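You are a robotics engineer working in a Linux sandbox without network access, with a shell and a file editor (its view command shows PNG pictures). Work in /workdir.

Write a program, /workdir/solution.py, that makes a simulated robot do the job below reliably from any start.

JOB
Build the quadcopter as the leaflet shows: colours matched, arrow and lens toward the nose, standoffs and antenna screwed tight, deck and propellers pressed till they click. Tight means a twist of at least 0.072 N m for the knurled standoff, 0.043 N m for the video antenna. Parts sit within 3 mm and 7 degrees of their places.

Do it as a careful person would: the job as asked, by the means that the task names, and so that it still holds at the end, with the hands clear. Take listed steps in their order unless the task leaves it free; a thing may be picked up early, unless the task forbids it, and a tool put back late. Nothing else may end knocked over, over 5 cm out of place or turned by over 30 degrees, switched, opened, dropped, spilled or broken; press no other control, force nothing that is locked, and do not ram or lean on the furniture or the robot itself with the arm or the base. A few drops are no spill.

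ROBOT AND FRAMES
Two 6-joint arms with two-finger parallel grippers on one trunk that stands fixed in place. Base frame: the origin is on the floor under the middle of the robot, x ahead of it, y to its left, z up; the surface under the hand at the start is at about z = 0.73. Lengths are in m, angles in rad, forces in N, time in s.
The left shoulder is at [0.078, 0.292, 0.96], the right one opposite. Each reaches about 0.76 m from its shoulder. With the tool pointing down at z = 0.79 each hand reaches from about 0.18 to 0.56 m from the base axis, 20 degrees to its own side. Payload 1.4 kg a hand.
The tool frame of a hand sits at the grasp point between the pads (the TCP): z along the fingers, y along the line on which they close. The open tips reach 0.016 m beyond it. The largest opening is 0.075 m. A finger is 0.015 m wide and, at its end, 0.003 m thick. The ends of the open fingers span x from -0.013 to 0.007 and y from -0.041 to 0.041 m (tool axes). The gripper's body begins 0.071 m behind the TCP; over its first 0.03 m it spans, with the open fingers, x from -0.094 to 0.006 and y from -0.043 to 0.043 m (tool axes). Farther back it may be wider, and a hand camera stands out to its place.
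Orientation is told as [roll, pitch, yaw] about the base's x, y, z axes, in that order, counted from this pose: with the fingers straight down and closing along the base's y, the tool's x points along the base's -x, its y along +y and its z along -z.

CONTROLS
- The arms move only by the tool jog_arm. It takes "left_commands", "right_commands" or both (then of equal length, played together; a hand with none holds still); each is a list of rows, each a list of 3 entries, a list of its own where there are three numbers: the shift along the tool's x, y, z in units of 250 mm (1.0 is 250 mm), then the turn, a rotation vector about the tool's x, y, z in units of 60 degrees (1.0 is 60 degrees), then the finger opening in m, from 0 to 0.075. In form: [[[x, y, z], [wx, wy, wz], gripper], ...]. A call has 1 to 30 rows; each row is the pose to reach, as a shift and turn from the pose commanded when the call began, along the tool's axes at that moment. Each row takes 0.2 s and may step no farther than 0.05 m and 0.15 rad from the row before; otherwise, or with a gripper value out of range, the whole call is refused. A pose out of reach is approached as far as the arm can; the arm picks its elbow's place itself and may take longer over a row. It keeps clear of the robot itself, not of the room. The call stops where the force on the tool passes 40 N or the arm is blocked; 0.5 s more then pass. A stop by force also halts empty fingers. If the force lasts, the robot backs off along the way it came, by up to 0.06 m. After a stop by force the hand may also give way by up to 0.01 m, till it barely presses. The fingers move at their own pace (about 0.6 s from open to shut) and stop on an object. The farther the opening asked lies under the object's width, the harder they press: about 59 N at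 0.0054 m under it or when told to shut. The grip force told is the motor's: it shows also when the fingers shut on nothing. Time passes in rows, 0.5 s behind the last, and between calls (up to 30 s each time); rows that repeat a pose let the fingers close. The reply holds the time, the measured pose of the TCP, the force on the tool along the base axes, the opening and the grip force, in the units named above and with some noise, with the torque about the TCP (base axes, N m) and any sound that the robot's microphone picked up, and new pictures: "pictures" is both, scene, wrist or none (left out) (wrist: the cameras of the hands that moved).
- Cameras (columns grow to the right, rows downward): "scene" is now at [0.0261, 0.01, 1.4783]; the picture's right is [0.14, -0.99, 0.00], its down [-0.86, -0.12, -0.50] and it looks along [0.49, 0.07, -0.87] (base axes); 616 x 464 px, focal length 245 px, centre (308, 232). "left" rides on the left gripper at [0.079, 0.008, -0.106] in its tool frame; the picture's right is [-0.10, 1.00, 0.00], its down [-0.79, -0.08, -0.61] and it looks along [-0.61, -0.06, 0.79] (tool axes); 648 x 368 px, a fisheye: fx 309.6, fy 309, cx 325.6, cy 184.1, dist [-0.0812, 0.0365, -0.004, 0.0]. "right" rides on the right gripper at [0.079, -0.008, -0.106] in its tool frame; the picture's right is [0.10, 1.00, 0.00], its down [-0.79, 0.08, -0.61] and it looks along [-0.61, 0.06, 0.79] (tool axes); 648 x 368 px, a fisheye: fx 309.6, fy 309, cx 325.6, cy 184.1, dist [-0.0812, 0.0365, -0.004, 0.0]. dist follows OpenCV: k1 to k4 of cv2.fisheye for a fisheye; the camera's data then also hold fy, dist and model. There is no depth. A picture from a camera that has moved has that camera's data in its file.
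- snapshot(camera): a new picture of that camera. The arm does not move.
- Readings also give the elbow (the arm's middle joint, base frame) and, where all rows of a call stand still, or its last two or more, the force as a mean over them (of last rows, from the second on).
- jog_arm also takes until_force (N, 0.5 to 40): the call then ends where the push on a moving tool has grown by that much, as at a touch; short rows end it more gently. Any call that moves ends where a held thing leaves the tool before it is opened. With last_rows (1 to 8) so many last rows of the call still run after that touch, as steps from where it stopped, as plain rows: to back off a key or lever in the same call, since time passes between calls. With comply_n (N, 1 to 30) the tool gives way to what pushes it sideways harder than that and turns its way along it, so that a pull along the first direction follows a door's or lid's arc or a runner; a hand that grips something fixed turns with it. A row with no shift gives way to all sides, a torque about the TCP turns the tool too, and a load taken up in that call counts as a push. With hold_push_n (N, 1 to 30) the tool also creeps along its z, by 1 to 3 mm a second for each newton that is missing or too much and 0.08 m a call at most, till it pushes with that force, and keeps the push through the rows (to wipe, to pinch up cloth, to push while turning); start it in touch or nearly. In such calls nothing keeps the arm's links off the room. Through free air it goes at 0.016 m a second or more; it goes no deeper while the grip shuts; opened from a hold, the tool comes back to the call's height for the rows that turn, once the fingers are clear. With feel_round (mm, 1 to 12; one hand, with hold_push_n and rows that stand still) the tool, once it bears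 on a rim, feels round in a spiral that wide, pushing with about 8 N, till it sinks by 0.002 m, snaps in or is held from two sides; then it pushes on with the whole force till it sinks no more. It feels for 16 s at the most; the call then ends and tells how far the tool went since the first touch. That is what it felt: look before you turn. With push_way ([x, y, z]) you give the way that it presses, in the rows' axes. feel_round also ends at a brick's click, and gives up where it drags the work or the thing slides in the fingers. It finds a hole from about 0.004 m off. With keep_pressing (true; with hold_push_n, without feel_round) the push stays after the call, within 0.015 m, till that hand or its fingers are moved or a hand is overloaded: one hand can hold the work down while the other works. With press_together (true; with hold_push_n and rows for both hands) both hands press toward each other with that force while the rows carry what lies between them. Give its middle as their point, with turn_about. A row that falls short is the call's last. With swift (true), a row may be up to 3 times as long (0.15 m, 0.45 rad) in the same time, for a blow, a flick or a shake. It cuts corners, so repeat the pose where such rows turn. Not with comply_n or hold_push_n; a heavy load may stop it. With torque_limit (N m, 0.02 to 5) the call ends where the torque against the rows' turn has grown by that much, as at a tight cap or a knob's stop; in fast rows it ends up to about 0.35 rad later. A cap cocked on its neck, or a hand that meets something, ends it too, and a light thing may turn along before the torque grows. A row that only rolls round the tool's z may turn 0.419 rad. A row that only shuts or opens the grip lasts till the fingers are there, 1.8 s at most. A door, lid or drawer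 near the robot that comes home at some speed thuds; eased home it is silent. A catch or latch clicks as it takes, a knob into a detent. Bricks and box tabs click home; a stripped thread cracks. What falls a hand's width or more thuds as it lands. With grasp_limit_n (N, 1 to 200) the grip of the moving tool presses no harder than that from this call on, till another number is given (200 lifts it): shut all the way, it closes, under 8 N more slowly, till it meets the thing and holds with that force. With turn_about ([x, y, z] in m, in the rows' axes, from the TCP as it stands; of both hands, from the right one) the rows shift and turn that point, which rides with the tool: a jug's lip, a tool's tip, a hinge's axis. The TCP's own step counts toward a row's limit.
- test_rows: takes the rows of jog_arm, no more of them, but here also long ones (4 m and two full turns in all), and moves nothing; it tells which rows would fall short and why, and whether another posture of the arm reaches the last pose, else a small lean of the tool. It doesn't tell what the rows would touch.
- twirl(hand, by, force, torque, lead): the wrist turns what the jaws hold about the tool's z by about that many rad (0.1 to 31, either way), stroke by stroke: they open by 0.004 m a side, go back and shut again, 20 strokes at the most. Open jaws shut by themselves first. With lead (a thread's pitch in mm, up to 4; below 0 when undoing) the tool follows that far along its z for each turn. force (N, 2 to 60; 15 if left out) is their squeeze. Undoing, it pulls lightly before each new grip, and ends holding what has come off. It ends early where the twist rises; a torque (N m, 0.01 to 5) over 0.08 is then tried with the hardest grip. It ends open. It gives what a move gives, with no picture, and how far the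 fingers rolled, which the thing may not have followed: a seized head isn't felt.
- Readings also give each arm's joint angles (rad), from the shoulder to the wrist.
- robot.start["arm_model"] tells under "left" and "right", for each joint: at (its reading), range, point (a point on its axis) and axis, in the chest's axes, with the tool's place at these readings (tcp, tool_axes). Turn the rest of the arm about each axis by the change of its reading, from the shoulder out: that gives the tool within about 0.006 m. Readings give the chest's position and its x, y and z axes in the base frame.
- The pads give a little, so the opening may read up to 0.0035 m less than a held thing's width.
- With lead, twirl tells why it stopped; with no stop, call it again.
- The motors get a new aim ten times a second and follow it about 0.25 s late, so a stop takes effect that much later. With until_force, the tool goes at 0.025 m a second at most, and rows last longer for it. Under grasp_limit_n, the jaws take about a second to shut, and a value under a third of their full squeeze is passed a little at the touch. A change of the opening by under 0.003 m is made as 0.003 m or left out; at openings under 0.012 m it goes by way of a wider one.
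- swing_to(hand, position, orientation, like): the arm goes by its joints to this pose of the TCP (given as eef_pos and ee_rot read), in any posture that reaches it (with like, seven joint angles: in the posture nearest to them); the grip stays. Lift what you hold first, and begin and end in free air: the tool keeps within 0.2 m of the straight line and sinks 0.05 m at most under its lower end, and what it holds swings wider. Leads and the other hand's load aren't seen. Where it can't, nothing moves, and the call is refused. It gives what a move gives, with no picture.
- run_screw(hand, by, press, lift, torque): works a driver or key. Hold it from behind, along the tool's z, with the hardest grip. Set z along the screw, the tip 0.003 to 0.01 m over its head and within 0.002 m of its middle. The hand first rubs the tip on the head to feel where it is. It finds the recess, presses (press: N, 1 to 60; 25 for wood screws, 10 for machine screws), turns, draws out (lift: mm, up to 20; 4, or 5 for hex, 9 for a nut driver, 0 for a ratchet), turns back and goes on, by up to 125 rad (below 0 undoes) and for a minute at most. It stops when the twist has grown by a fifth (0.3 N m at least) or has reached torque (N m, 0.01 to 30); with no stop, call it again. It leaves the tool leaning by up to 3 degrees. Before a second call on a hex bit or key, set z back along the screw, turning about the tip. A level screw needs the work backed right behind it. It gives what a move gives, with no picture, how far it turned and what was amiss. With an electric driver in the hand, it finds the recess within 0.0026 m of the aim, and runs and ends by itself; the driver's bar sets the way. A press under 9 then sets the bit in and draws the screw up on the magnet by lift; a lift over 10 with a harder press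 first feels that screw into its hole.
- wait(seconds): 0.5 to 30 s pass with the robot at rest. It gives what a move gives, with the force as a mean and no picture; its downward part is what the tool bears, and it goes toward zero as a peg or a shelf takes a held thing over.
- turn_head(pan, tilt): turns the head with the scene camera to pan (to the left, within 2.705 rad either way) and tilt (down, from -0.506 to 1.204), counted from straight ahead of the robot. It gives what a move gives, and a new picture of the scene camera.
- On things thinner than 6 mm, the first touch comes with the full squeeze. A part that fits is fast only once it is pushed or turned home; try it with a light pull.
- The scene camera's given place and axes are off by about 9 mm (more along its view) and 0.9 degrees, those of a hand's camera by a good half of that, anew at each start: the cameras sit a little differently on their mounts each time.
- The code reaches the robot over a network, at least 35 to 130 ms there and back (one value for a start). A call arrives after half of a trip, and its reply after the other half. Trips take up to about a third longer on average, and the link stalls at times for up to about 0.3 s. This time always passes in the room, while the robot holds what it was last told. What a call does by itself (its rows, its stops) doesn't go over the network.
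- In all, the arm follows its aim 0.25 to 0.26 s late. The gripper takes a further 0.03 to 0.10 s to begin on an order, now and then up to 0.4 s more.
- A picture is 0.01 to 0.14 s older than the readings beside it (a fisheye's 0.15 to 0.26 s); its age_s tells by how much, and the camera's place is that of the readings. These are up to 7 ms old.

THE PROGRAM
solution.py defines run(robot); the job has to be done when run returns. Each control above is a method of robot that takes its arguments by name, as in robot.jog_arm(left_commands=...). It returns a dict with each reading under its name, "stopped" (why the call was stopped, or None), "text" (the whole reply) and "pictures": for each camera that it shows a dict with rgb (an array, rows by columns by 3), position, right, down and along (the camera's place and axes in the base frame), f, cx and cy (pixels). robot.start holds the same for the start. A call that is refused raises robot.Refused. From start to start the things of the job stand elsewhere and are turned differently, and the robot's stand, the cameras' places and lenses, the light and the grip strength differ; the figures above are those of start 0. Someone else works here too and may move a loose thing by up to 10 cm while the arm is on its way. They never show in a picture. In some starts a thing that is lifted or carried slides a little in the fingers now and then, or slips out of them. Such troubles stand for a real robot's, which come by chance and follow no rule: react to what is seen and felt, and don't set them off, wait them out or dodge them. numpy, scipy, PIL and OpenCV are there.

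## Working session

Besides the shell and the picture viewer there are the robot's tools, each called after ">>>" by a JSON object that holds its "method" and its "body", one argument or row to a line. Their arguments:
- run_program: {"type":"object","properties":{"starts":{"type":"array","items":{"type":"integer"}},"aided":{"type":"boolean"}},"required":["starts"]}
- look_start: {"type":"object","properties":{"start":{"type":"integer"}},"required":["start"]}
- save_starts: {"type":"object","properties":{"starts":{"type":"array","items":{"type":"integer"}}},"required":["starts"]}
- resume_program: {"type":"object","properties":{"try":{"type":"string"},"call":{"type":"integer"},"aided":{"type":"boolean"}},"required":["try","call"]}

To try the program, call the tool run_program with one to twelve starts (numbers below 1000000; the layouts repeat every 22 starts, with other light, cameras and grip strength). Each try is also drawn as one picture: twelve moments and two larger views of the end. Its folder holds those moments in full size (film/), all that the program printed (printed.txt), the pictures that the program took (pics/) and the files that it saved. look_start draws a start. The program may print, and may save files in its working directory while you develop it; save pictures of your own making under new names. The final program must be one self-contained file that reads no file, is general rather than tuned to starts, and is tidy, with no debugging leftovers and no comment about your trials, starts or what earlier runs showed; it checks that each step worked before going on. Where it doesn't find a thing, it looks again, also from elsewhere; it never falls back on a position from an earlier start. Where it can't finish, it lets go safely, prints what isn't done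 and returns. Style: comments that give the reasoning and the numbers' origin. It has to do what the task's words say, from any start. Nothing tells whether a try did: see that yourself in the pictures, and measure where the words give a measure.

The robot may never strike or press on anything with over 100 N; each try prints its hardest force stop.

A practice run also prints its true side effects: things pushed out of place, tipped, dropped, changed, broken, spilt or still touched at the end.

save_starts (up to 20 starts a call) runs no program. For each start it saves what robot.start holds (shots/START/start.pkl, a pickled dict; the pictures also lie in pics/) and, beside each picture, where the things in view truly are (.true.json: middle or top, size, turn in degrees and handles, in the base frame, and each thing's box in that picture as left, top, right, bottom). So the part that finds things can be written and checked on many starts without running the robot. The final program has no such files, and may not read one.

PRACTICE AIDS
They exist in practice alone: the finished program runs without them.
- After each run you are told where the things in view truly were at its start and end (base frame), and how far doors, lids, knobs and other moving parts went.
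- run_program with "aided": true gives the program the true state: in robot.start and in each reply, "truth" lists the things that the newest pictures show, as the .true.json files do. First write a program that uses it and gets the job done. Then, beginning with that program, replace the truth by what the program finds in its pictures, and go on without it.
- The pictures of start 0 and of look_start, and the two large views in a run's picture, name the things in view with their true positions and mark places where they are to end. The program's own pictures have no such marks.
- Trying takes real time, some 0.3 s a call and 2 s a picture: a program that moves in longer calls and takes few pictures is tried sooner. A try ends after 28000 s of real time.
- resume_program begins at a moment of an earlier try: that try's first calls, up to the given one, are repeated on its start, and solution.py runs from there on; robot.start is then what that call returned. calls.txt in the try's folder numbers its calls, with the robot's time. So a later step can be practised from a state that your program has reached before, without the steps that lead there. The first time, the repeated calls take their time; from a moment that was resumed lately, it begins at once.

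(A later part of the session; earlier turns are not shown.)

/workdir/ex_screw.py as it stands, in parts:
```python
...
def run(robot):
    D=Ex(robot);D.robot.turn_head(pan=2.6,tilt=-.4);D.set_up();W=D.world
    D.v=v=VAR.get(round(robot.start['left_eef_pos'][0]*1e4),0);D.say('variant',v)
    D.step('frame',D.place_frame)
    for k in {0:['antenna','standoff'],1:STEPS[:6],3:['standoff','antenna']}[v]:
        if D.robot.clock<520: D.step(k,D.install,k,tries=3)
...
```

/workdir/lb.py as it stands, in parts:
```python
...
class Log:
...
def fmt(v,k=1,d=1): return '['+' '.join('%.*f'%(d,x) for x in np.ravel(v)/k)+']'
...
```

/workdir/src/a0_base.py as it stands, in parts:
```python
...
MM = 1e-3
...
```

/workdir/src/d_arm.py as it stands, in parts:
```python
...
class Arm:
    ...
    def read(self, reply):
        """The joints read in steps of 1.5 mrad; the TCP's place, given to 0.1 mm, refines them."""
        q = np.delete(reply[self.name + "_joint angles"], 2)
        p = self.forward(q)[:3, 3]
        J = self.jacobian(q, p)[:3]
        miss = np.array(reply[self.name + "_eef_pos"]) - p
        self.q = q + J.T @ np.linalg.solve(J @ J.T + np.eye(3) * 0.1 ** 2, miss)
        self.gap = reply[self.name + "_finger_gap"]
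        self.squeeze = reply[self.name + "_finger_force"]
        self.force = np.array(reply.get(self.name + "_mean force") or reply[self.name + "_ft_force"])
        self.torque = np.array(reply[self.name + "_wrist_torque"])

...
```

View /workdir/v/a.png

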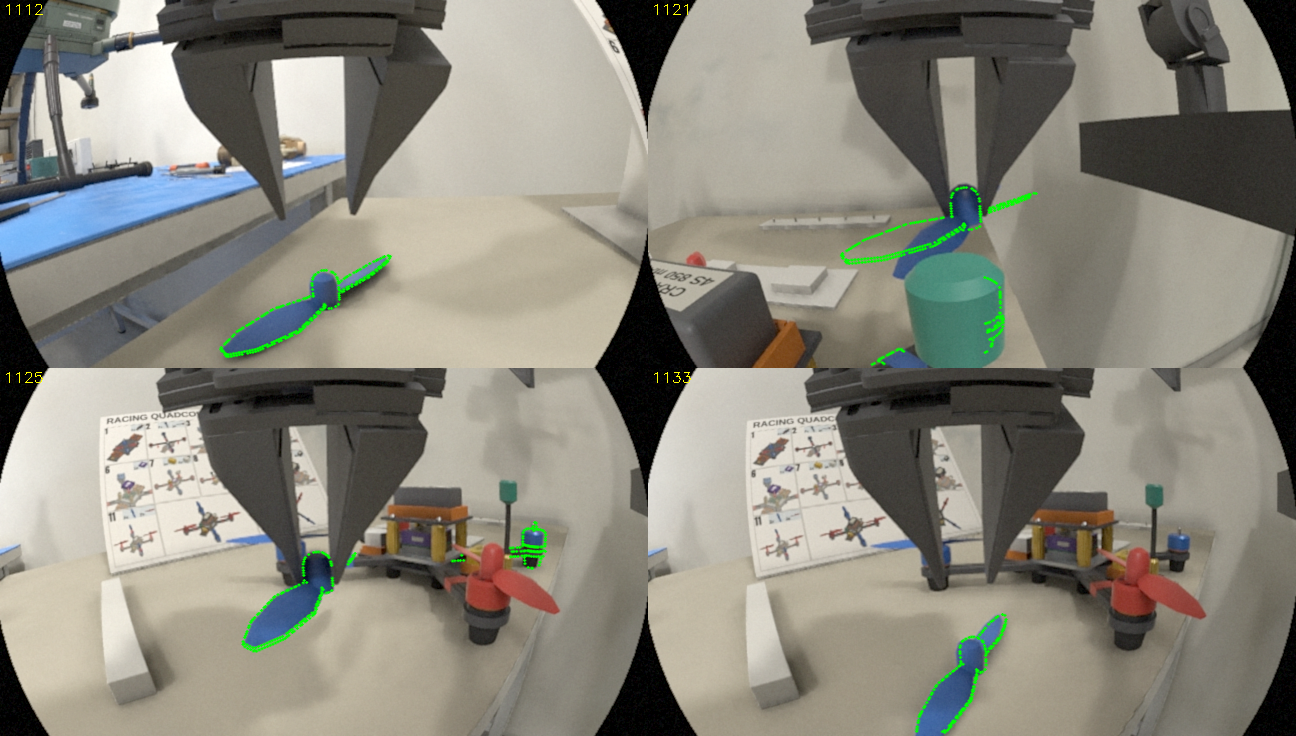

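```bash
cd /workdir && ./lq 021_136 1082 1096; cat > e1.py <<'EOF'
exec(open('lb.py').read())
import re
L=Log('021_136')
for n in range(1088,1096):
    nm,kw,r=L.C[n][:3]
    if 'left_eef_pos' in r: print(n,nm,fmt(r['left_eef_pos'],MM),r['left_ft_force'],r['left_wrist_torque'],r['left_finger_gap'],r.get('heard'),len(kw.get('left_commands',[])))
print(L.C[1093][2]['text'][:600])
for run in sorted(glob.glob('runs/02*')):
    L=Log(run[5:].replace('_start','_'));o=[]
    for n,c in L.C.items():
        if isinstance(c[2],dict) and 'snap' in str(c[2].get('heard')):
            h='left' if 'left_commands' in c[1] else 'right'
            o.append(fmt(L.C[n+1][2][h+'_ft_force'],1,0)+'%.1f'%((L.C[n+1][2][h+'_eef_pos'][2]-c[2][h+'_eef_pos'][2])/MM))
    print(run[5:],' '.join(o))
EOF
./py e1.py; cat src/d_arm.py | sed -n 75,166p
```

```text
1083 at [1.0 1.0 7.2] F [-1.3 0.4 4.8]
1086 at [1.7 -0.7 7.4] F [-0.8 1.0 4.3]
1089 at [-0.3 -1.8 1.6] F [-3.0 0.6 1.7]
1090 at [0.2 -0.6 1.5] F [0.0 -0.8 3.0]
1090 lowered True
1091 leant 11 F [-3.3 0.2 12.0] moved [-1.3 0.6 -3.1]
1092 SOUND snap
1092 leant 19 F [0.7 -0.1 19.1] moved [-0.4 -0.6 -2.5]
1093 SOUND pop
1096 STEP blue propeller cpu 162
1096 plan blue propeller [520 533 739] left lean 7 cost 3.5 to 2 [386 284 770] pad [0.0 0.0 9.3] w 13
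1088 jog_arm [553.3 222.9 799.7] [3.5, 0.0, -0.7] [0.02, 0.03, -0.05] 0.0131 None 2
1089 jog_arm [553.5 221.6 788.7] [-3.0, 0.6, 1.7] [0.02, 0.0, -0.04] 0.0131 None 5
1090 jog_arm [553.9 222.8 788.6] [0.0, -0.8, 3.0] [0.06, 0.12, 0.03] 0.0131 None 3
1091 jog_arm [552.5 223.4 785.5] [-3.3, 0.2, 12.0] [0.12, 0.11, -0.02] 0.0131 None 5
1092 jog_arm [552.2 222.8 783.0] [0.7, -0.1, 19.1] [0.1, 0.32, -0.01] 0.0131 snap 5
1093 jog_arm [553.5 223.3 787.6] [-2.4, -0.3, 1.5] [0.03, -0.04, 0.03] 0.0131 pop 4
1094 jog_arm [554.1 224.0 789.5] [3.0, -0.2, -0.5] [0.02, 0.01, 0.02] 0.0131 None 2
1095 jog_arm [554.3 223.5 789.0] [1.9, -0.3, 0.5] [0.01, 0.04, 0.0] 0.0182 None 1
clock: 2150.2
left_eef_pos: [0.5535, 0.2233, 0.7876]
left_ee_rot: [0.019, -0.176, 0.441]
left_ft_force: [-2.4, -0.3, 1.5]
left_wrist_torque: [0.03, -0.04, 0.03]
left_finger_gap: 0.0131
left_finger_force: 59.5
left_joint angles: [0.143, 1.098, 0.0, 0.904, 1.002, 1.682, 0.579]
left_elbow: [0.3119, 0.2642, 1.0798]
right_eef_pos: [0.3349, -0.3289, 0.9818]
right_ee_rot: [0.003, -0.1, -0.105]
right_ft_force: [-0.1, -0.3, 0.5]
right_wrist_torque: [0.01, -0.01, 0.04]
right_finger_gap: 0.0353
right_finger_force: 0.0
right_joint angles: [-0.108, 0.091, 0.0, 1.71, 1.239, 1.567, -0.002]
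right_elbow: [0.10
020_start111 [1 0 0]2.5 [1 -2 1]6.2 [1 0 -0]5.7 [2 -0 1]6.0 [2 1 2]3.2
020_start114 [-3 -4 -0]8.8 [1 -0 -3]2.1 [1 -1 -1]3.2 [-0 1 -0]2.8 [2 -1 -0]5.8
020_start118 [-1 -1 -2]3.6 [3 -2 0]3.7 [0 0 1]4.3 [1 -1 0]2.6 [-1 2 1]0.4
020_start123 [0 1 1]3.5 [1 -1 -1]2.1 [1 -0 1]3.9 [1 2 -1]2.9 [0 0 -0]2.5
020_start126 [0 -1 -2]2.7 [0 -1 -2]1.9 [-0 1 1]0.4 [-0 0 0]3.8 [-0 1 0]4.1
021_start116 [-2 2 -1]4.9 [-0 0 0]-0.2 [-1 2 -2]5.8 [0 -0 0]3.2 [-2 2 -0]0.4
021_start117 [0 -1 0]3.4 [-0 0 -0]3.8 [-1 -1 0]12.6 [-2 1 -1]4.8 [-0 0 -0]4.6
021_start119 [3 3 2]6.7 [0 -1 -0]2.7 [0 1 -0]0.4 [2 -1 1]3.6 [-4 1 -1]4.4
021_start122 [3 2 -0]3.0 [-1 1 -2]2.5 [1 1 -2]3.6 [2 -2 0]4.1 [-0 -1 -3]1.4
021_start136 [-0 -0 1]0.3 [2 -0 1]1.7 [-2 -0 2]4.6 [0 -0 -1]2.8 [0 -0 2]5.6
        shoulder, elbow, fourth, wrist = (points[..., k, :] for k in (1, 2, 3, 4))
        links = [a + (b - a) * k / 4 for a, b in ((shoulder, elbow), (elbow, fourth)) for k in range(4)]
        hand = [(T @ (x, 0, z, 1))[..., :3] for x, z in ((-0.044, -0.085), (0.07, -0.113), (-0.01, -0.02))]
        return np.stack([shoulder - 0.06 * UP] + links + [fourth, wrist, wrist - 0.063 * self.side * axes[..., 4, :]] + hand, axis=-2)

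    def clearance(self, q, gap):
        """The room between the hand and the robot's own upper arm and trunk."""
        T, links = self.forward(q), self.balls(q)
        at = HAND_BALLS[:, :3] @ T[..., :3, :3].swapaxes(-1, -2) + T[..., None, :3, 3]
        at += np.sign(HAND_BALLS[:, 1:2]) * (T[..., :3, 1] * (np.maximum(np.asarray(gap)[..., None], 0.04) - WIDEST) / 2)[..., None, :]
        x, _, z = np.moveaxis(np.concatenate([at, links[..., 9:12, :]], axis=-2), -1, 0)
        shelf = np.hypot(np.maximum(x - SHELF[0], 0), z - np.clip(z, *SHELF[1:]))
        own = distances(links[..., :8, :], at).min(axis=-2) - BALLS[0] - HAND_BALLS[:, 3]
        return np.minimum(own.min(axis=-1), (shelf - np.r_[HAND_BALLS[:, 3], BALLS[9:12]]).min(axis=-1))

    def trail(self, q):
        return TRAIL + TRAIL_BY_LOAD * np.abs(self.loads(q))

    def bend(self, q, point, force):
        """How far past its place each joint is aimed for a push straight down at that point of the tool: by its share
        of the push over its stiffness. So the soft wrist doesn't tip what it holds or push it sideways."""
        points, axes, T = self.chain(q)
        levers = (T @ np.r_[point, 1])[..., None, :3] - points
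        return force * (levers[..., 0] * axes[..., 1] - levers[..., 1] * axes[..., 0]) / STIFFNESS

    def inverse(self, T):
        """The elbow-up joint angles for a tool pose; out of reach, the elbow is straight."""
        wrist = T[..., :3, 3] - T[..., :3, :3] @ LINKS[4] - self.base
        heading = np.arctan2(wrist[..., 1], wrist[..., 0])
        M = rot_z(-heading) @ T[..., :3, :3]
        pitch = np.arctan2(M[..., 0, 2], M[..., 2, 2]) % (2 * np.pi)
        out = np.hypot(wrist[..., 0], wrist[..., 1]) - LINKS[0, 0] - LINKS[3, 2] * np.sin(pitch)
        up = wrist[..., 2] - LINKS[3, 2] * np.cos(pitch)
        a, b = LINKS[1, 2], np.hypot(LINKS[2, 0], LINKS[2, 2])
        bend = np.arccos(np.clip((out * out + up * up - a * a - b * b) / (2 * a * b), -1, 1))
        shoulder = np.arctan2(out, up) - np.arctan2(b * np.sin(bend), a + b * np.cos(bend))
        elbow = bend + np.arctan2(-LINKS[2, 0], LINKS[2, 2])
        return np.stack([self.side * heading, shoulder, elbow, pitch - shoulder - elbow,
                         np.pi / 2 - self.side * np.arcsin(np.clip(M[..., 1, 2], -1, 1)),
                         self.side * np.arctan2(M[..., 1, 0], M[..., 1, 1])], axis=-1)

    def read(self, reply):
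        """The joints read in steps of 1.5 mrad; the TCP's place, given to 0.1 mm, refines them."""
        q = np.delete(reply[self.name + "_joint angles"], 2)
        p = self.forward(q)[:3, 3]
        J = self.jacobian(q, p)[:3]
        miss = np.array(reply[self.name + "_eef_pos"]) - p
        self.q = q + J.T @ np.linalg.solve(J @ J.T + np.eye(3) * 0.1 ** 2, miss)
        self.gap = reply[self.name + "_finger_gap"]
        self.squeeze = reply[self.name + "_finger_force"]
        self.force = np.array(reply.get(self.name + "_mean force") or reply[self.name + "_ft_force"])
        self.torque = np.array(reply[self.name + "_wrist_torque"])

    def aims_along(self, path):
        """Aims that draw each joint along the path against its friction; one that is there is left alone."""
        aims, aim, at = [], self.q, self.q
        for q, trail in zip(path, self.trail(np.array(path))):
            moves = np.abs(q - at) > FINEST
            aim = np.where(moves, q + np.sign(q - at) * trail, aim)
            at = np.where(moves, q, at)
            aims.append(aim)
        return aims

    def learn(self):
        """In free air the aim lies just ahead of each joint's last step, give or take 2.5 mrad and 0.6 mm."""
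        trail, moved_on = self.trail(self.q), np.abs(self.step) > 0.003
        miss = np.where(moved_on, self.q + np.sign(self.step) * trail, np.clip(self.aim, self.q - 1.5 * trail, self.q + 1.5 * trail)) - self.aim
        if np.abs(miss).max() > 0.02 and norm(self.force) < 6:  # far more than friction explains
            self.doubt = 25 * LOST
        G = np.linalg.inv(self.jacobian(self.q, self.forward(self.q)[:3, 3]))
        H = G * (miss != 0)[:, None]
        gain = self.doubt @ H.T @ np.linalg.inv(H @ (self.doubt + spread(0.6, 0.6, 0, 0)) @ H.T + np.eye(6) * 0.0025 ** 2)
        self.aim, self.doubt, self.step = self.aim + G @ gain @ miss, self.doubt - gain @ H @ self.doubt, np.zeros(6)

    def fill(self, aims):
        """The aims with more between them, so that no row passes 0.05 m or 0.15 rad."""
        rows, last = [], self.aim
        for aim in np.clip(aims, JOINT_LOW + 0.01, JOINT_HIGH - 0.01):
            for n in range(1, 200):
                between = np.linspace(last, aim, n + 1)
                poses = self.forward(between)
                steps = np.array([step_between(A, B) for A, B in zip(poses, poses[1:])]).reshape(-1, 2, 3)
                if (np.linalg.norm(steps, axis=2) < (0.048, 0.144)).all():
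                    break
            rows += list(between[1:])
            last = aim
        return rows

    def rows(self, aims, opening):
        poses = inv(self.forward(self.aim)) @ self.forward(np.array(aims))
        return [[(T[:3, 3] / 0.25).tolist(), (vector_of(T[:3, :3]) / (60 * DEG)).tolist(), float(opening)]
                for T in poses]
```

```bash
cd /workdir && wc -l src/*.py && cat mk && cat ed.py
```

```text
   104 src/a0_base.py
    31 src/aa_paint.py
   100 src/b_solid.py
   136 src/c_parts.py
   166 src/d_arm.py
   188 src/e_belief.py
   273 src/f_see.py
   153 src/g_find.py
   136 src/h_ground.py
   102 src/i_grips.py
   309 src/j_world.py
   292 src/k_plan.py
   211 src/l_drive.py
   285 src/m_handle.py
   315 src/n_build.py
  2801 total
#!/bin/bash
cd /workdir; cat src/*.py devtail.py ${1:-ex.py} > solution.py; python3 -m py_compile solution.py
def sub(f,a,b):
    f=f if '.' in f else [x for x in __import__('glob').glob('/workdir/src/%s_*.py'%f)][0]
    s=open(f).read();assert s.count(a)==1,(f,s.count(a),a);open(f,'w').write(s.replace(a,b))
def between(f,a,z,b):
    "replace from a up to (not including) z"
    f=f if '.' in f else [x for x in __import__('glob').glob('/workdir/src/%s_*.py'%f)][0]
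    s=open(f).read();assert s.count(a)==1,(f,s.count(a),a);i=s.index(a);j=s.index(z,i+1) if z else len(s);open(f,'w').write(s[:i]+b+s[j:])
```

```bash
cd /workdir && cat src/n_build.py
```

```text
# ---------------------------------------------------------------------------
# Building, in the leaflet's order.
# ---------------------------------------------------------------------------

STEPS = ["red arm", "blue arm", "clamp plate", "standoff", "power board", "flight controller", "receiver", "nose camera",
         "antenna", "deck", "battery", "red propeller", "blue propeller"]
# How far these stand above their places till they are pressed or screwed home (mm).
PROUD = {"deck": 1.2, "red propeller": 1.2, "blue propeller": 1.2, "standoff": 3, "antenna": 2}
# For what is screwed: the turn that takes it home (rad; threads of 4 and 3 turns), and the grip (N), the push (N) and
# the twist (N m) of the last stroke. These twists are about 1.5 times what the task asks.
THREADS = {"standoff": (25.5, FULL, 10, 0.1), "antenna": (19.6, 28, 6, 0.07)}
LIGHT = 12  # a grip (N) that slips on a screw that is home, before the frame turns along
# Where a hole may truly be, around where it is seen. The arm lands 0.7 mm off its aim, by chance.
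SPOTS = np.stack(np.meshgrid(*[np.arange(-4, 4.1, 0.25) * MM] * 2), axis=-1).reshape(-1, 2)
ODDS = np.exp(-(SPOTS ** 2).sum(axis=1) / 0.001 ** 2) + 0.05 * np.exp(-(SPOTS ** 2).sum(axis=1) / 0.0028 ** 2)
LANDING = np.exp(-(distances(SPOTS, SPOTS) / 0.0013) ** 2)


class Builder(Handler):
    def set_up(self):
        self.world.take_stock(self.survey())
        self.present()

    def build(self):
        """Does step after step. After trouble it looks again and goes on from how things are. Tells what is left undone."""
        for number, kind in enumerate(STEPS):
            for _ in range(6 + 5 * KINDS[kind]):
                if not all(thing.fast for thing in self.world.all(kind)):
                    self.attempt(self.advance, kind)
            if not all(thing.fast for thing in self.world.all(kind)):
                return STEPS[number:]
        return []

    def attempt(self, step, *arguments):
        try:
            self.recover()
            step(*arguments)
        except Exception as trouble:  # also a refused call; whatever it is, the hands must end safe
            print("Trying again:", trouble)
            self.troubled = True
            return False
        for hand in self.hands:
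            hand.arm.wary = 0.0
        return True

    def insist(self, step):
        return any(self.attempt(step) for _ in range(3))

    def advance(self, kind):
        """Puts one thing of that kind in its place and makes it fast."""
        world = self.world
        self.find(world.frame)
        if world.site is None or norm(step_between(world.frame.pose, world.site) * np.repeat([1, 0.1], 3)) > 0.02:
            self.place_frame()
        if self.task is None or self.task.fast:
            self.task = min((thing for thing in world.all(kind) if not thing.fast), key=lambda thing: (not thing.found, norm(thing.middle - world.frame.middle)))
        thing = self.task
        self.find(thing)
        if not thing.built:
            self.install(thing)
        if not thing.fast:
            (self.screw if kind in SCREWED else self.press_again)(thing)

    def make_room(self, site):
        loose = self.world.loose()
        for thing, room in zip(loose, list(rooms(self.world, site[None], loose))):
            if room[0] < 0.011:
                self.uncover(thing)
                self.put_aside(thing)

    def place_frame(self):
        """Moves the frame to where it is best built on, unless something is on it already, and clears the table around it."""
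        world = self.world
        sites, costs = choose_sites(world)
        stays = costs[0] <= costs.min() + 1 or world.load(world.frame)
        number = None if stays else self.planner(world.frame).onto(sites[1:], costs[1:]).number
        world.site = site = sites[0] if stays else sites[1 + (np.argmin(costs[1:]) if number is None else number)]
        try:
            self.make_room(site)
            if not stays:
                self.set_down(self.fetch(world.frame, site[None]).hand, site)
        finally:
            world.site = None
        world.site = world.frame.pose

    def seats(self, kind):
        """The free places for that kind: what bears each, and the pose on that."""
        bearer, places, _ = SEATS[kind]
        taken = [thing.middle for thing in self.world.all(kind) if thing.built]
        return [(body, place @ pose(R)) for body in self.world.all(bearer) for place in places for R in spins(kind)
                if all(norm(apply(body.pose @ place, SHAPES[kind].middle) - at) > 0.02 for at in taken)]

    def inspect(self, hand, bearer):
        """Looks at the thing in the hand and at what is to bear it. From over the deck or a motor, little of the frame is seen."""
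        picture = self.look(hand)
        if hand.held:
            self.check_hold(hand, picture)
        self.sight(self.world.frame if bearer.kind == "clamp plate" else bearer, picture)
        if bearer.kind == "clamp plate":
            self.world.observe(bearer, picture, spread(0.3, 0, 0, 1.5))
        return picture

    def thread(self, hand, bearer, place):
        """Gets the held thing onto its pins or into its socket: lowers it lightly, and if it doesn't sink home,
        lifts it and tries where the hole is likeliest to be after all the tries so far."""
        thing, lead = hand.held, SEATS[hand.held.kind][2] * MM

        def over(height, aside=(0, 0)):
            return shifted(bearer.pose @ place, (*aside, height)) @ inv(thing.local)

        self.travel(hand, over(lead + 0.022))
        self.inspect(hand, bearer)
        odds, drift = ODDS, np.zeros(2)
        for hop in range(15):
            if hop:
                self.glide(hand, raised(hand.pose, lead + 0.008 - self.offset(thing, bearer, place)[2]), 0.008, free=False)
            if hop % 3 == 2:  # the tries may have dragged the frame, so they tell less after a new look
                self.inspect(hand, bearer)
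                odds = odds ** 0.7 * ODDS ** 0.3
            aim = SPOTS[np.argmax(LANDING @ odds)]
            self.close_in(hand, over(lead + 0.005, aim - drift))
            self.glide(hand, over(lead - 0.005, aim - drift), 0.003, free=False)
            landed = self.offset(thing, bearer, place)
            if landed[2] < lead - 0.0013 and self.lower(hand, bearer, place):
                return
            drift += 0.4 * (landed[:2] - aim)
            odds = odds * (1 - 0.85 * np.exp(-(distances(SPOTS, landed[None, :2])[:, 0] / 0.0009) ** 2))
        raise Trouble("the " + thing.kind + " doesn't go on")

    def offset(self, thing, bearer, place):
        return thing.pose[:3, 3] - (bearer.pose @ place)[:3, 3]

    def lower(self, hand, bearer, place):
        """Lowers the held thing for as long as it follows, the more boldly the farther it is in. Tells whether it got home."""
        thing = hand.held
        lead, rest = SEATS[thing.kind][2] * MM, PROUD.get(thing.kind, 0) * MM
        home = min(rest + 0.003, (rest + lead) / 2 - 0.0006)
        for _ in range(4):
            x, y, before = self.offset(thing, bearer, place)
            aim = shifted(bearer.pose @ place, (x / 2, y / 2, max(2.5 * before - 1.5 * lead - 0.005, rest - 0.004)))
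            self.glide(hand, aim @ inv(thing.local), 0.004, free=False)
            height = self.offset(thing, bearer, place)[2]
            if height < home - 0.001 or height > before - 0.0015:
                break
        if home < height < lead - 0.004:
            self.lean_on(hand, 9)
            self.ease(hand)
        return self.offset(thing, bearer, place)[2] < home

    def press(self, hand):
        """Tells whether the held thing clicks; deck and propellers do at 12 to 18 N."""
        q, clicked = hand.q, False
        for force in (11, 19, 27, 33):
            reply = self.lean_on(hand, force, q)
            clicked = any(word in str(reply.get("heard")) for word in ("snap", "click"))
            if clicked or reply["short"] or norm(hand.pose[:3, 3] - hand.pose_at(q)[:3, 3]) > 0.009:
                break
        self.play({hand: np.linspace(hand.arm.aim, q, 4)[1:]}, 1)
        return clicked

    def press_again(self, thing):
        """A thing that sits right but hasn't clicked gets one more push. If that is silent too, it had clicked on the way down."""
        hand = self.grasp(thing, Planner.at_rest).hand
        if not self.press(hand):
            print("No click was heard at the " + thing.kind)
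        self.let_go(hand, thing.place[0])
        self.enter(thing, True)

    def on_screw(self, thing, yaws):
        """The tool's poses, with these headings, for turning the thing."""
        bearer, place = thing.place
        return pose(rot_z(yaws) @ DOWN, apply(bearer.pose @ place, (0, 0, SCREWED[thing.kind] * MM)) + 0.0165 * UP)

    def best_stroke(self, thing, gap):
        """The hand for a screw, and the heading at the start and the length of its longest clockwise stroke."""
        yaws, ground, strokes = np.arange(72) * -5 * DEG, self.world.ground(thing), []
        tools = self.on_screw(thing, yaws)
        cramp = np.minimum(ground.cramp(tools, gap), 8)
        for hand in self.hands:
            parked = norm(hand.q - hand.arm.parked) < 0.1
            cost = np.minimum(posture(self.world, ground, hand, tools, gap) + cramp + 0.7 * parked, 1e6)
            strokes += [(cost[np.arange(i, i + n + 1) % 72].sum() - 10 * n, hand, yaws[i], n * 5 * DEG) for i in range(72) for n in range(4, 43)]
        cost, *stroke = min(strokes, key=lambda stroke: stroke[0])
        if cost > 1e5:
            raise Trouble("no hand can turn the " + thing.kind)
        return stroke

    def screw(self, thing):
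        """Turns the thing home in strokes with a light grip, then tightens it with a firm one. Only the rise of the twist tells
        that it is tight; without that, more strokes follow."""
        needed, squeeze, push, twist = THREADS[thing.kind]
        bearer, hand_width = thing.place[0], PINCHES[thing.kind][0][2] * MM
        gap = hand_width + 2 * SPARE + 0.002
        hand, first, longest = self.best_stroke(thing, gap)
        hand.width, hand.arm.opening = hand_width, gap
        self.park(self.world.other(hand))
        self.travel(hand, raised(self.on_screw(thing, first), 0.03))
        self.inspect(hand, bearer)
        self.close_in(hand, self.on_screw(thing, first))
        for stroke in range(int(needed / longest) + 12):
            left = needed - thing.turned
            last = left < 0.01
            by = min(0.6, longest) if last else left / np.ceil(left / longest)
            if stroke % 2 or last:
                self.inspect(hand, bearer)
            if norm((hand.pose - self.on_screw(thing, first))[:3, 3]) > 0.0015:
                self.glide(hand, self.on_screw(thing, first), 0.004)
            self.set_fingers(hand, 0, squeeze if last else LIGHT)
            if not self.grips_it(hand):
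                thing.built = thing.found = False
                raise Trouble("the " + thing.kind + " isn't on its thread")
            reply = self.twist(hand, thing, by, push, torque_limit=twist) if last else self.twist(hand, thing, by, 4)
            tight = last and (reply["stopped"] or hand.arm.torque[2] > twist + 0.03)
            thing.turned += -longest if last else by
            self.ease(hand)
            self.set_fingers(hand, gap)
            bearer.loosen(spread(1, 0, 0, 3 if last else 1))
            if tight:
                self.enter(thing, True)
                self.rise(hand, HOVER)
                return
            heading = first - (first - yaw_of(hand.pose @ pose(DOWN)) + 0.5) % (2 * np.pi) + 0.5
            self.move({hand: hand.joints_for(self.on_screw(thing, np.linspace(heading, first, int(abs(first - heading) / 0.13) + 2)[1:]))})
        raise Trouble("the " + thing.kind + " doesn't get tight")

    def twist(self, hand, thing, by, force, **options):
        """Clockwise about the screw's axis, which the pads have centred."""
        axis = apply(inv(hand.pose), self.on_screw(thing, 0.0)[:3, 3]) * (1, 0, 1)
        about, turns = pose(None, apply(hand.pose, axis)), np.linspace(0, -by, int(by / (0.06 if options else 0.13)) + 2)[1:]
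        poses = about @ pose(rot_z(turns)) @ inv(about) @ hand.pose
        if options:  # the push mustn't count as twist
            self.lean_on(hand, force)
        return self.push_along(hand, poses, force, **options)

    def install(self, thing):
        seats = self.seats(thing.kind)
        plan = self.fetch(thing, np.array([bearer.pose @ place for bearer, place in seats]))
        hand, thing.place, thing.turned = plan.hand, seats[plan.number], 0.0
        self.thread(hand, *thing.place)
        thing.stud = 5.0  # a standoff that went on is surely the right way up
        clicked = thing.kind in PRESSED and self.press(hand)
        self.let_go(hand, thing.place[0])
        if clicked:
            self.enter(thing, True)
            return
        thing.loosen(spread(1, 1, 1.5, 1.5))
        picture = self.inspect(hand, thing.place[0])
        self.sight(thing, picture)
        if not self.sits(thing, *thing.place):
            raise Trouble("the " + thing.kind + " doesn't sit right")
        self.enter(thing, thing.kind not in PROUD)
        self.world.observe(thing, picture)

    def sits(self, thing, bearer, place):
        """Whether the thing is seen in that place. One picture tells heights only to about 2 mm."""
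        middle = pose(None, thing.shape.middle)
        seats = raised(bearer.pose @ place @ pose(spins(thing.kind)), PROUD.get(thing.kind, 0) * MM)
        seat = max(seats, key=lambda seat: (seat * thing.pose)[:3, :3].sum())
        miss = step_between(thing.pose @ middle, seat @ middle)
        free = thing.kind in SCREWED or thing.kind.endswith("propeller")  # to turn about its z
        turn = angle_between(thing.pose[:3, 2], seat[:3, 2]) if free else norm(miss[3:])
        return norm(miss[:3] * (1, 1, 0.65)) < 0.0035 and turn < 6.5 * DEG

    def enter(self, thing, fast):
        """Takes the thing as built in."""
        bearer, place = thing.place
        if thing.kind == "clamp plate":  # it is the same in each quarter turn, and must pass the frame's heading on to the boards
            place = pose(None, place[:3, 3])
        spin = yaw_of(inv(bearer.pose @ place) @ thing.pose) * thing.kind.endswith("propeller")
        thing.put(bearer, raised(bearer.pose @ place @ pose(rot_z(spin)), (not fast) * PROUD.get(thing.kind, 0) * MM), spread(0.3, 0.2, 0.3, 1.5))
        thing.found, thing.built, thing.fast = True, True, fast

    def review(self, pictures, chart):
        """A thing that has left the fingers over its place may have dropped into it."""
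        super().review(pictures, chart)
        thing = self.task
        if thing and thing.place and not thing.built:
            bearer, place = thing.place
            turns = np.arange(0, np.pi, 0.2) if thing.kind.endswith("propeller") else [0]
            poses = [raised(bearer.pose @ place @ pose(rot_z(a)), PROUD.get(thing.kind, 0) * MM) for a in turns]
            quality = self.world.choose(thing, poses, spread(1.5, 3, 3, 5), pictures, 1.0, max(GOOD, thing.quality * thing.found))
            if quality:
                thing.found, thing.quality = True, quality
            self.present()
            if thing.found and self.sits(thing, bearer, place):
                self.enter(thing, thing.kind not in PROUD)

    def confirm(self):
        """A last look from three sides at the things that lie loose in their places. One that is gone counts as not built in."""
        world = self.world
        pictures = self.look_around(world.frame.middle)
        if not sum(world.follow(world.frame, picture, NUDGED) for picture in pictures):
            world.frame.found = False
            self.find(world.frame)
            raise Trouble("the quadcopter has moved")
        for thing in world.all("receiver") + world.all("nose camera") + world.all("battery"):
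            views = world.views(thing, pictures)
            if len(views) > 1 and not sum(world.follow(thing, picture, STILL) for picture in views):
                thing.found = thing.built = thing.fast = False
        self.present()

    def withdraw(self):
        for hand in self.hands:
            self.park(hand)


def run(robot):
    builder = Builder(robot)
    undone = builder.build() if builder.insist(builder.set_up) else STEPS
    if not undone and builder.insist(builder.confirm):
        undone = builder.build()
    builder.insist(builder.withdraw)
    print("Not done: " + ", ".join(undone) if undone else "The quadcopter is built.")
```

```bash
cd /workdir && cat src/l_drive.py
```

```text
# ---------------------------------------------------------------------------
# Moving and looking.
# ---------------------------------------------------------------------------

# The survey's views for either hand: the camera's x and its y to the hand's own side (m), the hand's
# turn to that side and its lean forward (degrees). They keep the hands within 0.39 m of the middle,
# as a wall may stand at the table's edge.
SURVEY = [(0.28, 0.14, 0, 3), (0.15, 0.14, 0, 0), (0.15, 0.32, 0, 0), (0.28, 0.32, 0, 3), (0.44, 0.33, -80, 0),
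          (0.38, 0.24, 0, 12), (0.44, 0.17, 80, 0), (0.29, 0.18, 70, 0)]
SURVEY_HEIGHT = 1.06


def straight(A, B, pace):
    """Poses from just after A to B."""
    step = step_between(A, B)
    n = int(max(norm(step[:3]) / pace, norm(step[3:]) / (4 * pace))) + 1
    return np.array([moved(A, step * (k + 1) / n) for k in range(n)])


class Trouble(Exception):
    """A step didn't go as planned; the caller looks again and tries anew."""


class Driver:
    def __init__(self, robot):
        self.robot = robot
        self.world = World([Arm(name, robot.start) for name in ("left", "right")])
        self.hands = self.world.hands
        self.restless = False

    def note(self, reply):
        for hand in self.hands:
            hand.arm.read(reply)
        self.present()
        return reply

    def present(self):
        """Sets the belief's hands where they are now, after work on older pictures."""
        for hand in self.hands:
            hand.stand(hand.arm.q, hand.arm.gap)

    def play(self, aims, hold=0, **options):
        """Sends each hand through its aims. The reply tells whether that was cut short."""
        aims = {hand.arm: hand.arm.fill(some) for hand, some in aims.items()}
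        n = max(map(len, aims.values())) + hold
        for k in range(0, n, 30):
            part = {arm: (rows + rows[-1:] * n)[k:min(k + 30, n)] for arm, rows in aims.items()}
            commands = {arm.name + "_commands": arm.rows(rows, arm.opening) for arm, rows in part.items()}
            reply = self.note(self.robot.jog_arm(**commands, **options))
            fell_short = re.search(r"out of reach.*?row (\d+)", reply["text"])
            refused = bool(fell_short) or "robot's body" in (reply["stopped"] or "")
            reply["short"] = bool(reply["stopped"]) or refused
            for arm, rows in part.items():
                arm.doubt = LOST if reply["short"] else arm.doubt + DRIFT * min(0.05 + norm(rows[-1] - arm.aim), 1.5)
                if fell_short and not reply["stopped"] and norm(arm.force) > 6:  # it goes on pushing as in the row before
                    arm.aim = ([arm.aim] + rows)[min(int(fell_short[1]), len(rows)) - 1]
                else:
                    arm.aim = arm.q.copy() if reply["short"] else rows[-1]
                arm.step = np.zeros(6)
                arm.wary += 0.003 * refused
            if reply["short"]:
                break
        return reply

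    def move(self, paths, hold=1, free=True, **options):
        """Takes each hand along its path of joint angles; free: through free air."""
        trails = {hand: np.array([hand.arm.q, *path]) for hand, path in paths.items()}
        reply = self.play({hand: hand.arm.aims_along(path) for hand, path in paths.items()}, hold, **options)
        if reply["short"] and free:
            raise Trouble(reply["stopped"] or "a pose was out of reach")
        self.restless = max(norm(trail[-1] - trail[-5:][0]) for trail in trails.values()) > 0.15
        for hand, trail in trails.items():
            hand.arm.step = (trail[-1] - trail[-3:][0]) * free
        if free and (not self.restless or any(hand.arm.doubt is LOST for hand in paths)):
            self.settle()
        return reply

    def settle(self):
        """The arms creep on for up to a second after a long move."""
        for _ in range(4):
            if self.restless:
                before = [hand.arm.q for hand in self.hands]
                self.note(self.robot.wait(seconds=0.5))
                self.restless = max(np.abs(hand.arm.q - q).max() for hand, q in zip(self.hands, before)) > 0.003
        for hand in self.hands:
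            if hand.arm.step.any():
                hand.arm.learn()

    def glide(self, hand, T, pace=0.015, **options):
        """Straight to T, at so many metres a row."""
        path = hand.joints_for(straight(hand.pose, T, pace))
        if np.isinf(strain(hand, path[-1:], hand.gap, -0.1)[0]):
            raise Trouble("a pose is out of reach")
        return self.move({hand: path}, **options)

    def close_in(self, hand, T):
        """Straight to T through free air. Where the arm ends well off to a side, it goes on once more."""
        self.glide(hand, T)
        if norm(hand.arm.force) > 10 and norm((hand.pose - T)[:3, 3]) > 0.008:
            raise Trouble("something is in the hand's way")
        if norm((hand.pose - T)[:3, 3] * (1, 1, 0.5)) > 0.0022:
            self.glide(hand, T, 0.004)

    def descend(self, hand, T, within=0.0015):
        """The last few mm down to T, where something may be in the way. Friction may hold the arm short of it; it is then
        aimed lower by as much, which is about 0.6 N for each mm. More than 8 mm isn't friction. Tells how far above T it ends."""
        lower = 0.0
        for _ in range(3):
            self.glide(hand, raised(T, -lower), 0.004, free=False)
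            short = hand.pose[2, 3] - T[2, 3]
            if -0.0028 < short < within or short > 0.008:
                break
            lower += min(short, 0.004) if short > 0 else short / 2
        return short

    def bend(self, hand, q, force):
        return hand.arm.bend(q, PAD_MIDDLE if hand.held is None else apply(hand.held.local, hand.held.shape.middle), force)

    def lean_on(self, hand, force, q=None):
        """Pushes straight down where the joints read q, or where they are."""
        q = hand.q if q is None else q
        bend = self.bend(hand, q, force)
        return self.play({hand: np.linspace(hand.arm.aim, q + bend + hand.arm.trail(q) * np.tanh(bend / 0.01), 5)[1:]}, 1)

    def push_along(self, hand, poses, force, **options):
        """Through the poses, pushing straight down all the way."""
        path = hand.joints_for(poses)
        return self.play({hand: [aim + self.bend(hand, q, force) for aim, q in zip(hand.arm.aims_along(path), path)]}, **options)

    def ease(self, hand):
        """Takes the push off, so that the hand stays where it is when the fingers open."""
        self.play({hand: np.linspace(hand.arm.aim, hand.q, 3)[1:]})

    def rise(self, hand, by):
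        """Straight up as far as the joints allow. A stop on the way, as when a finger brushes past, doesn't end it;
        the hand then also moves away from the robot's body."""
        goal = raised(hand.pose, by)
        for _ in range(3):
            path = hand.joints_for(straight(hand.pose, goal, 0.012))
            low, high = joint_bounds(path)
            if not self.move({hand: np.clip(path, low - 0.06, high + 0.06)}, 0, False)["short"]:
                return
            goal = shifted(goal, (0.01 * (hand.arm.clearance(hand.q, hand.gap) < 0.01), 0, 0))

    def route(self, hand, goal):
        """Joint angles up, across and down to the goal: as low and direct as the things in the way allow."""
        held, other = hand.held, self.world.other(hand)
        ground, others = self.world.ground(held), other.arm.balls(other.q)
        gap = max(hand.gap, hand.arm.opening)
        points = SKIN[:, :3] + np.outer(SKIN[:, 3], (0, gap / 2, 0))
        if held:
            points = np.vstack([points, apply(held.local, held.shape.points[held.shape.rank < 200 / len(held.shape.rank)])])
        haven, low, routes = hand.arm.base + (0.31, 0.1 * hand.arm.side, 0), min(hand.pose[2, 3], goal[2, 3]), []
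        for rise in (0, 0.03, 0.06, 0.1, 0.15):
            for pull in (0, 0.07, 0.18):
                legs = []
                for T in (hand.pose, goal):
                    up = raised(T, max(low + rise - T[2, 3], 0))
                    inward = (haven - up[:3, 3]) * (1, 1, 0)
                    pulled = shifted(up, unit(inward) * min(pull, norm(inward)))
                    legs.append(hand.joints_for(np.concatenate([T[None], straight(T, up, 0.03), straight(up, pulled, 0.04)])))
                a, b = legs[0][-1], legs[1][-1]
                across = hand.pose_at(np.linspace(a, b, int(max(np.abs(b - a).max() / 0.13, norm(b[:3] - a[:3]) / 0.11)) + 2))
                across = hand.joints_for(raised(across, np.maximum(low + rise - across[:, 2, 3], 0)))
                path = np.vstack([legs[0][1:], across, legs[1][::-1]])
                poses, balls = hand.pose_at(path), hand.arm.balls(path)
                skin = points @ poses[:, :3, :3].transpose(0, 2, 1) + poses[:, None, :3, 3] - 0.012 * UP
                trouble = (np.minimum(CRAMPED[ground.passes(skin, np.ones(len(points)))], 30) + 30 * ground.bars(balls)
                           + np.minimum(strain(hand, path, gap, -0.02) / 2, 60) + 60 * (between_arms(balls, others) < 0))
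                routes.append((trouble.sum() + 0.1 * len(path) + 10 * rise, path))
        return min(routes, key=lambda route: route[0])[1]

    def travel(self, hand, goal):
        self.move({hand: self.route(hand, goal)})

    def park(self, hand):
        if norm(hand.q - hand.arm.parked) > 0.1:
            self.travel(hand, hand.pose_at(hand.arm.parked))

    def set_fingers(self, hand, opening, squeeze=FULL):
        hand.arm.opening = min(opening, WIDEST)
        options = {} if squeeze == hand.arm.limit else {"grasp_limit_n": squeeze}
        hand.arm.limit = squeeze
        return self.play({hand: [hand.arm.aim]}, **options)

    def shoot(self, hand):
        self.settle()
        picture = Picture(hand, self.robot.snapshot(camera=hand.name)["pictures"][hand.name])
        picture.beside = self.world.other(hand).pieces()
        return picture

    def look(self, hand):
        self.present()
        picture = self.shoot(hand).develop()
        self.world.observe_fingers(picture)
        return picture

    def survey(self, shift=0.0):
        """Pictures of the whole table from both hands; shift: so much farther ahead and lower than usual."""
        pictures = []
        for x, y, turn, lean in SURVEY:
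            paths = {}
            for hand in self.hands:
                side = -hand.arm.side
                R = rot_z(side * turn * DEG) @ rot_y(-lean * DEG) @ DOWN
                paths[hand] = [hand.arm.inverse(pose(R, (x + shift, side * y, SURVEY_HEIGHT - abs(shift)) - R @ hand.camera.local[:3, 3]))]
            self.move(paths)
            pictures += [self.shoot(hand) for hand in self.hands]
        return pictures
```

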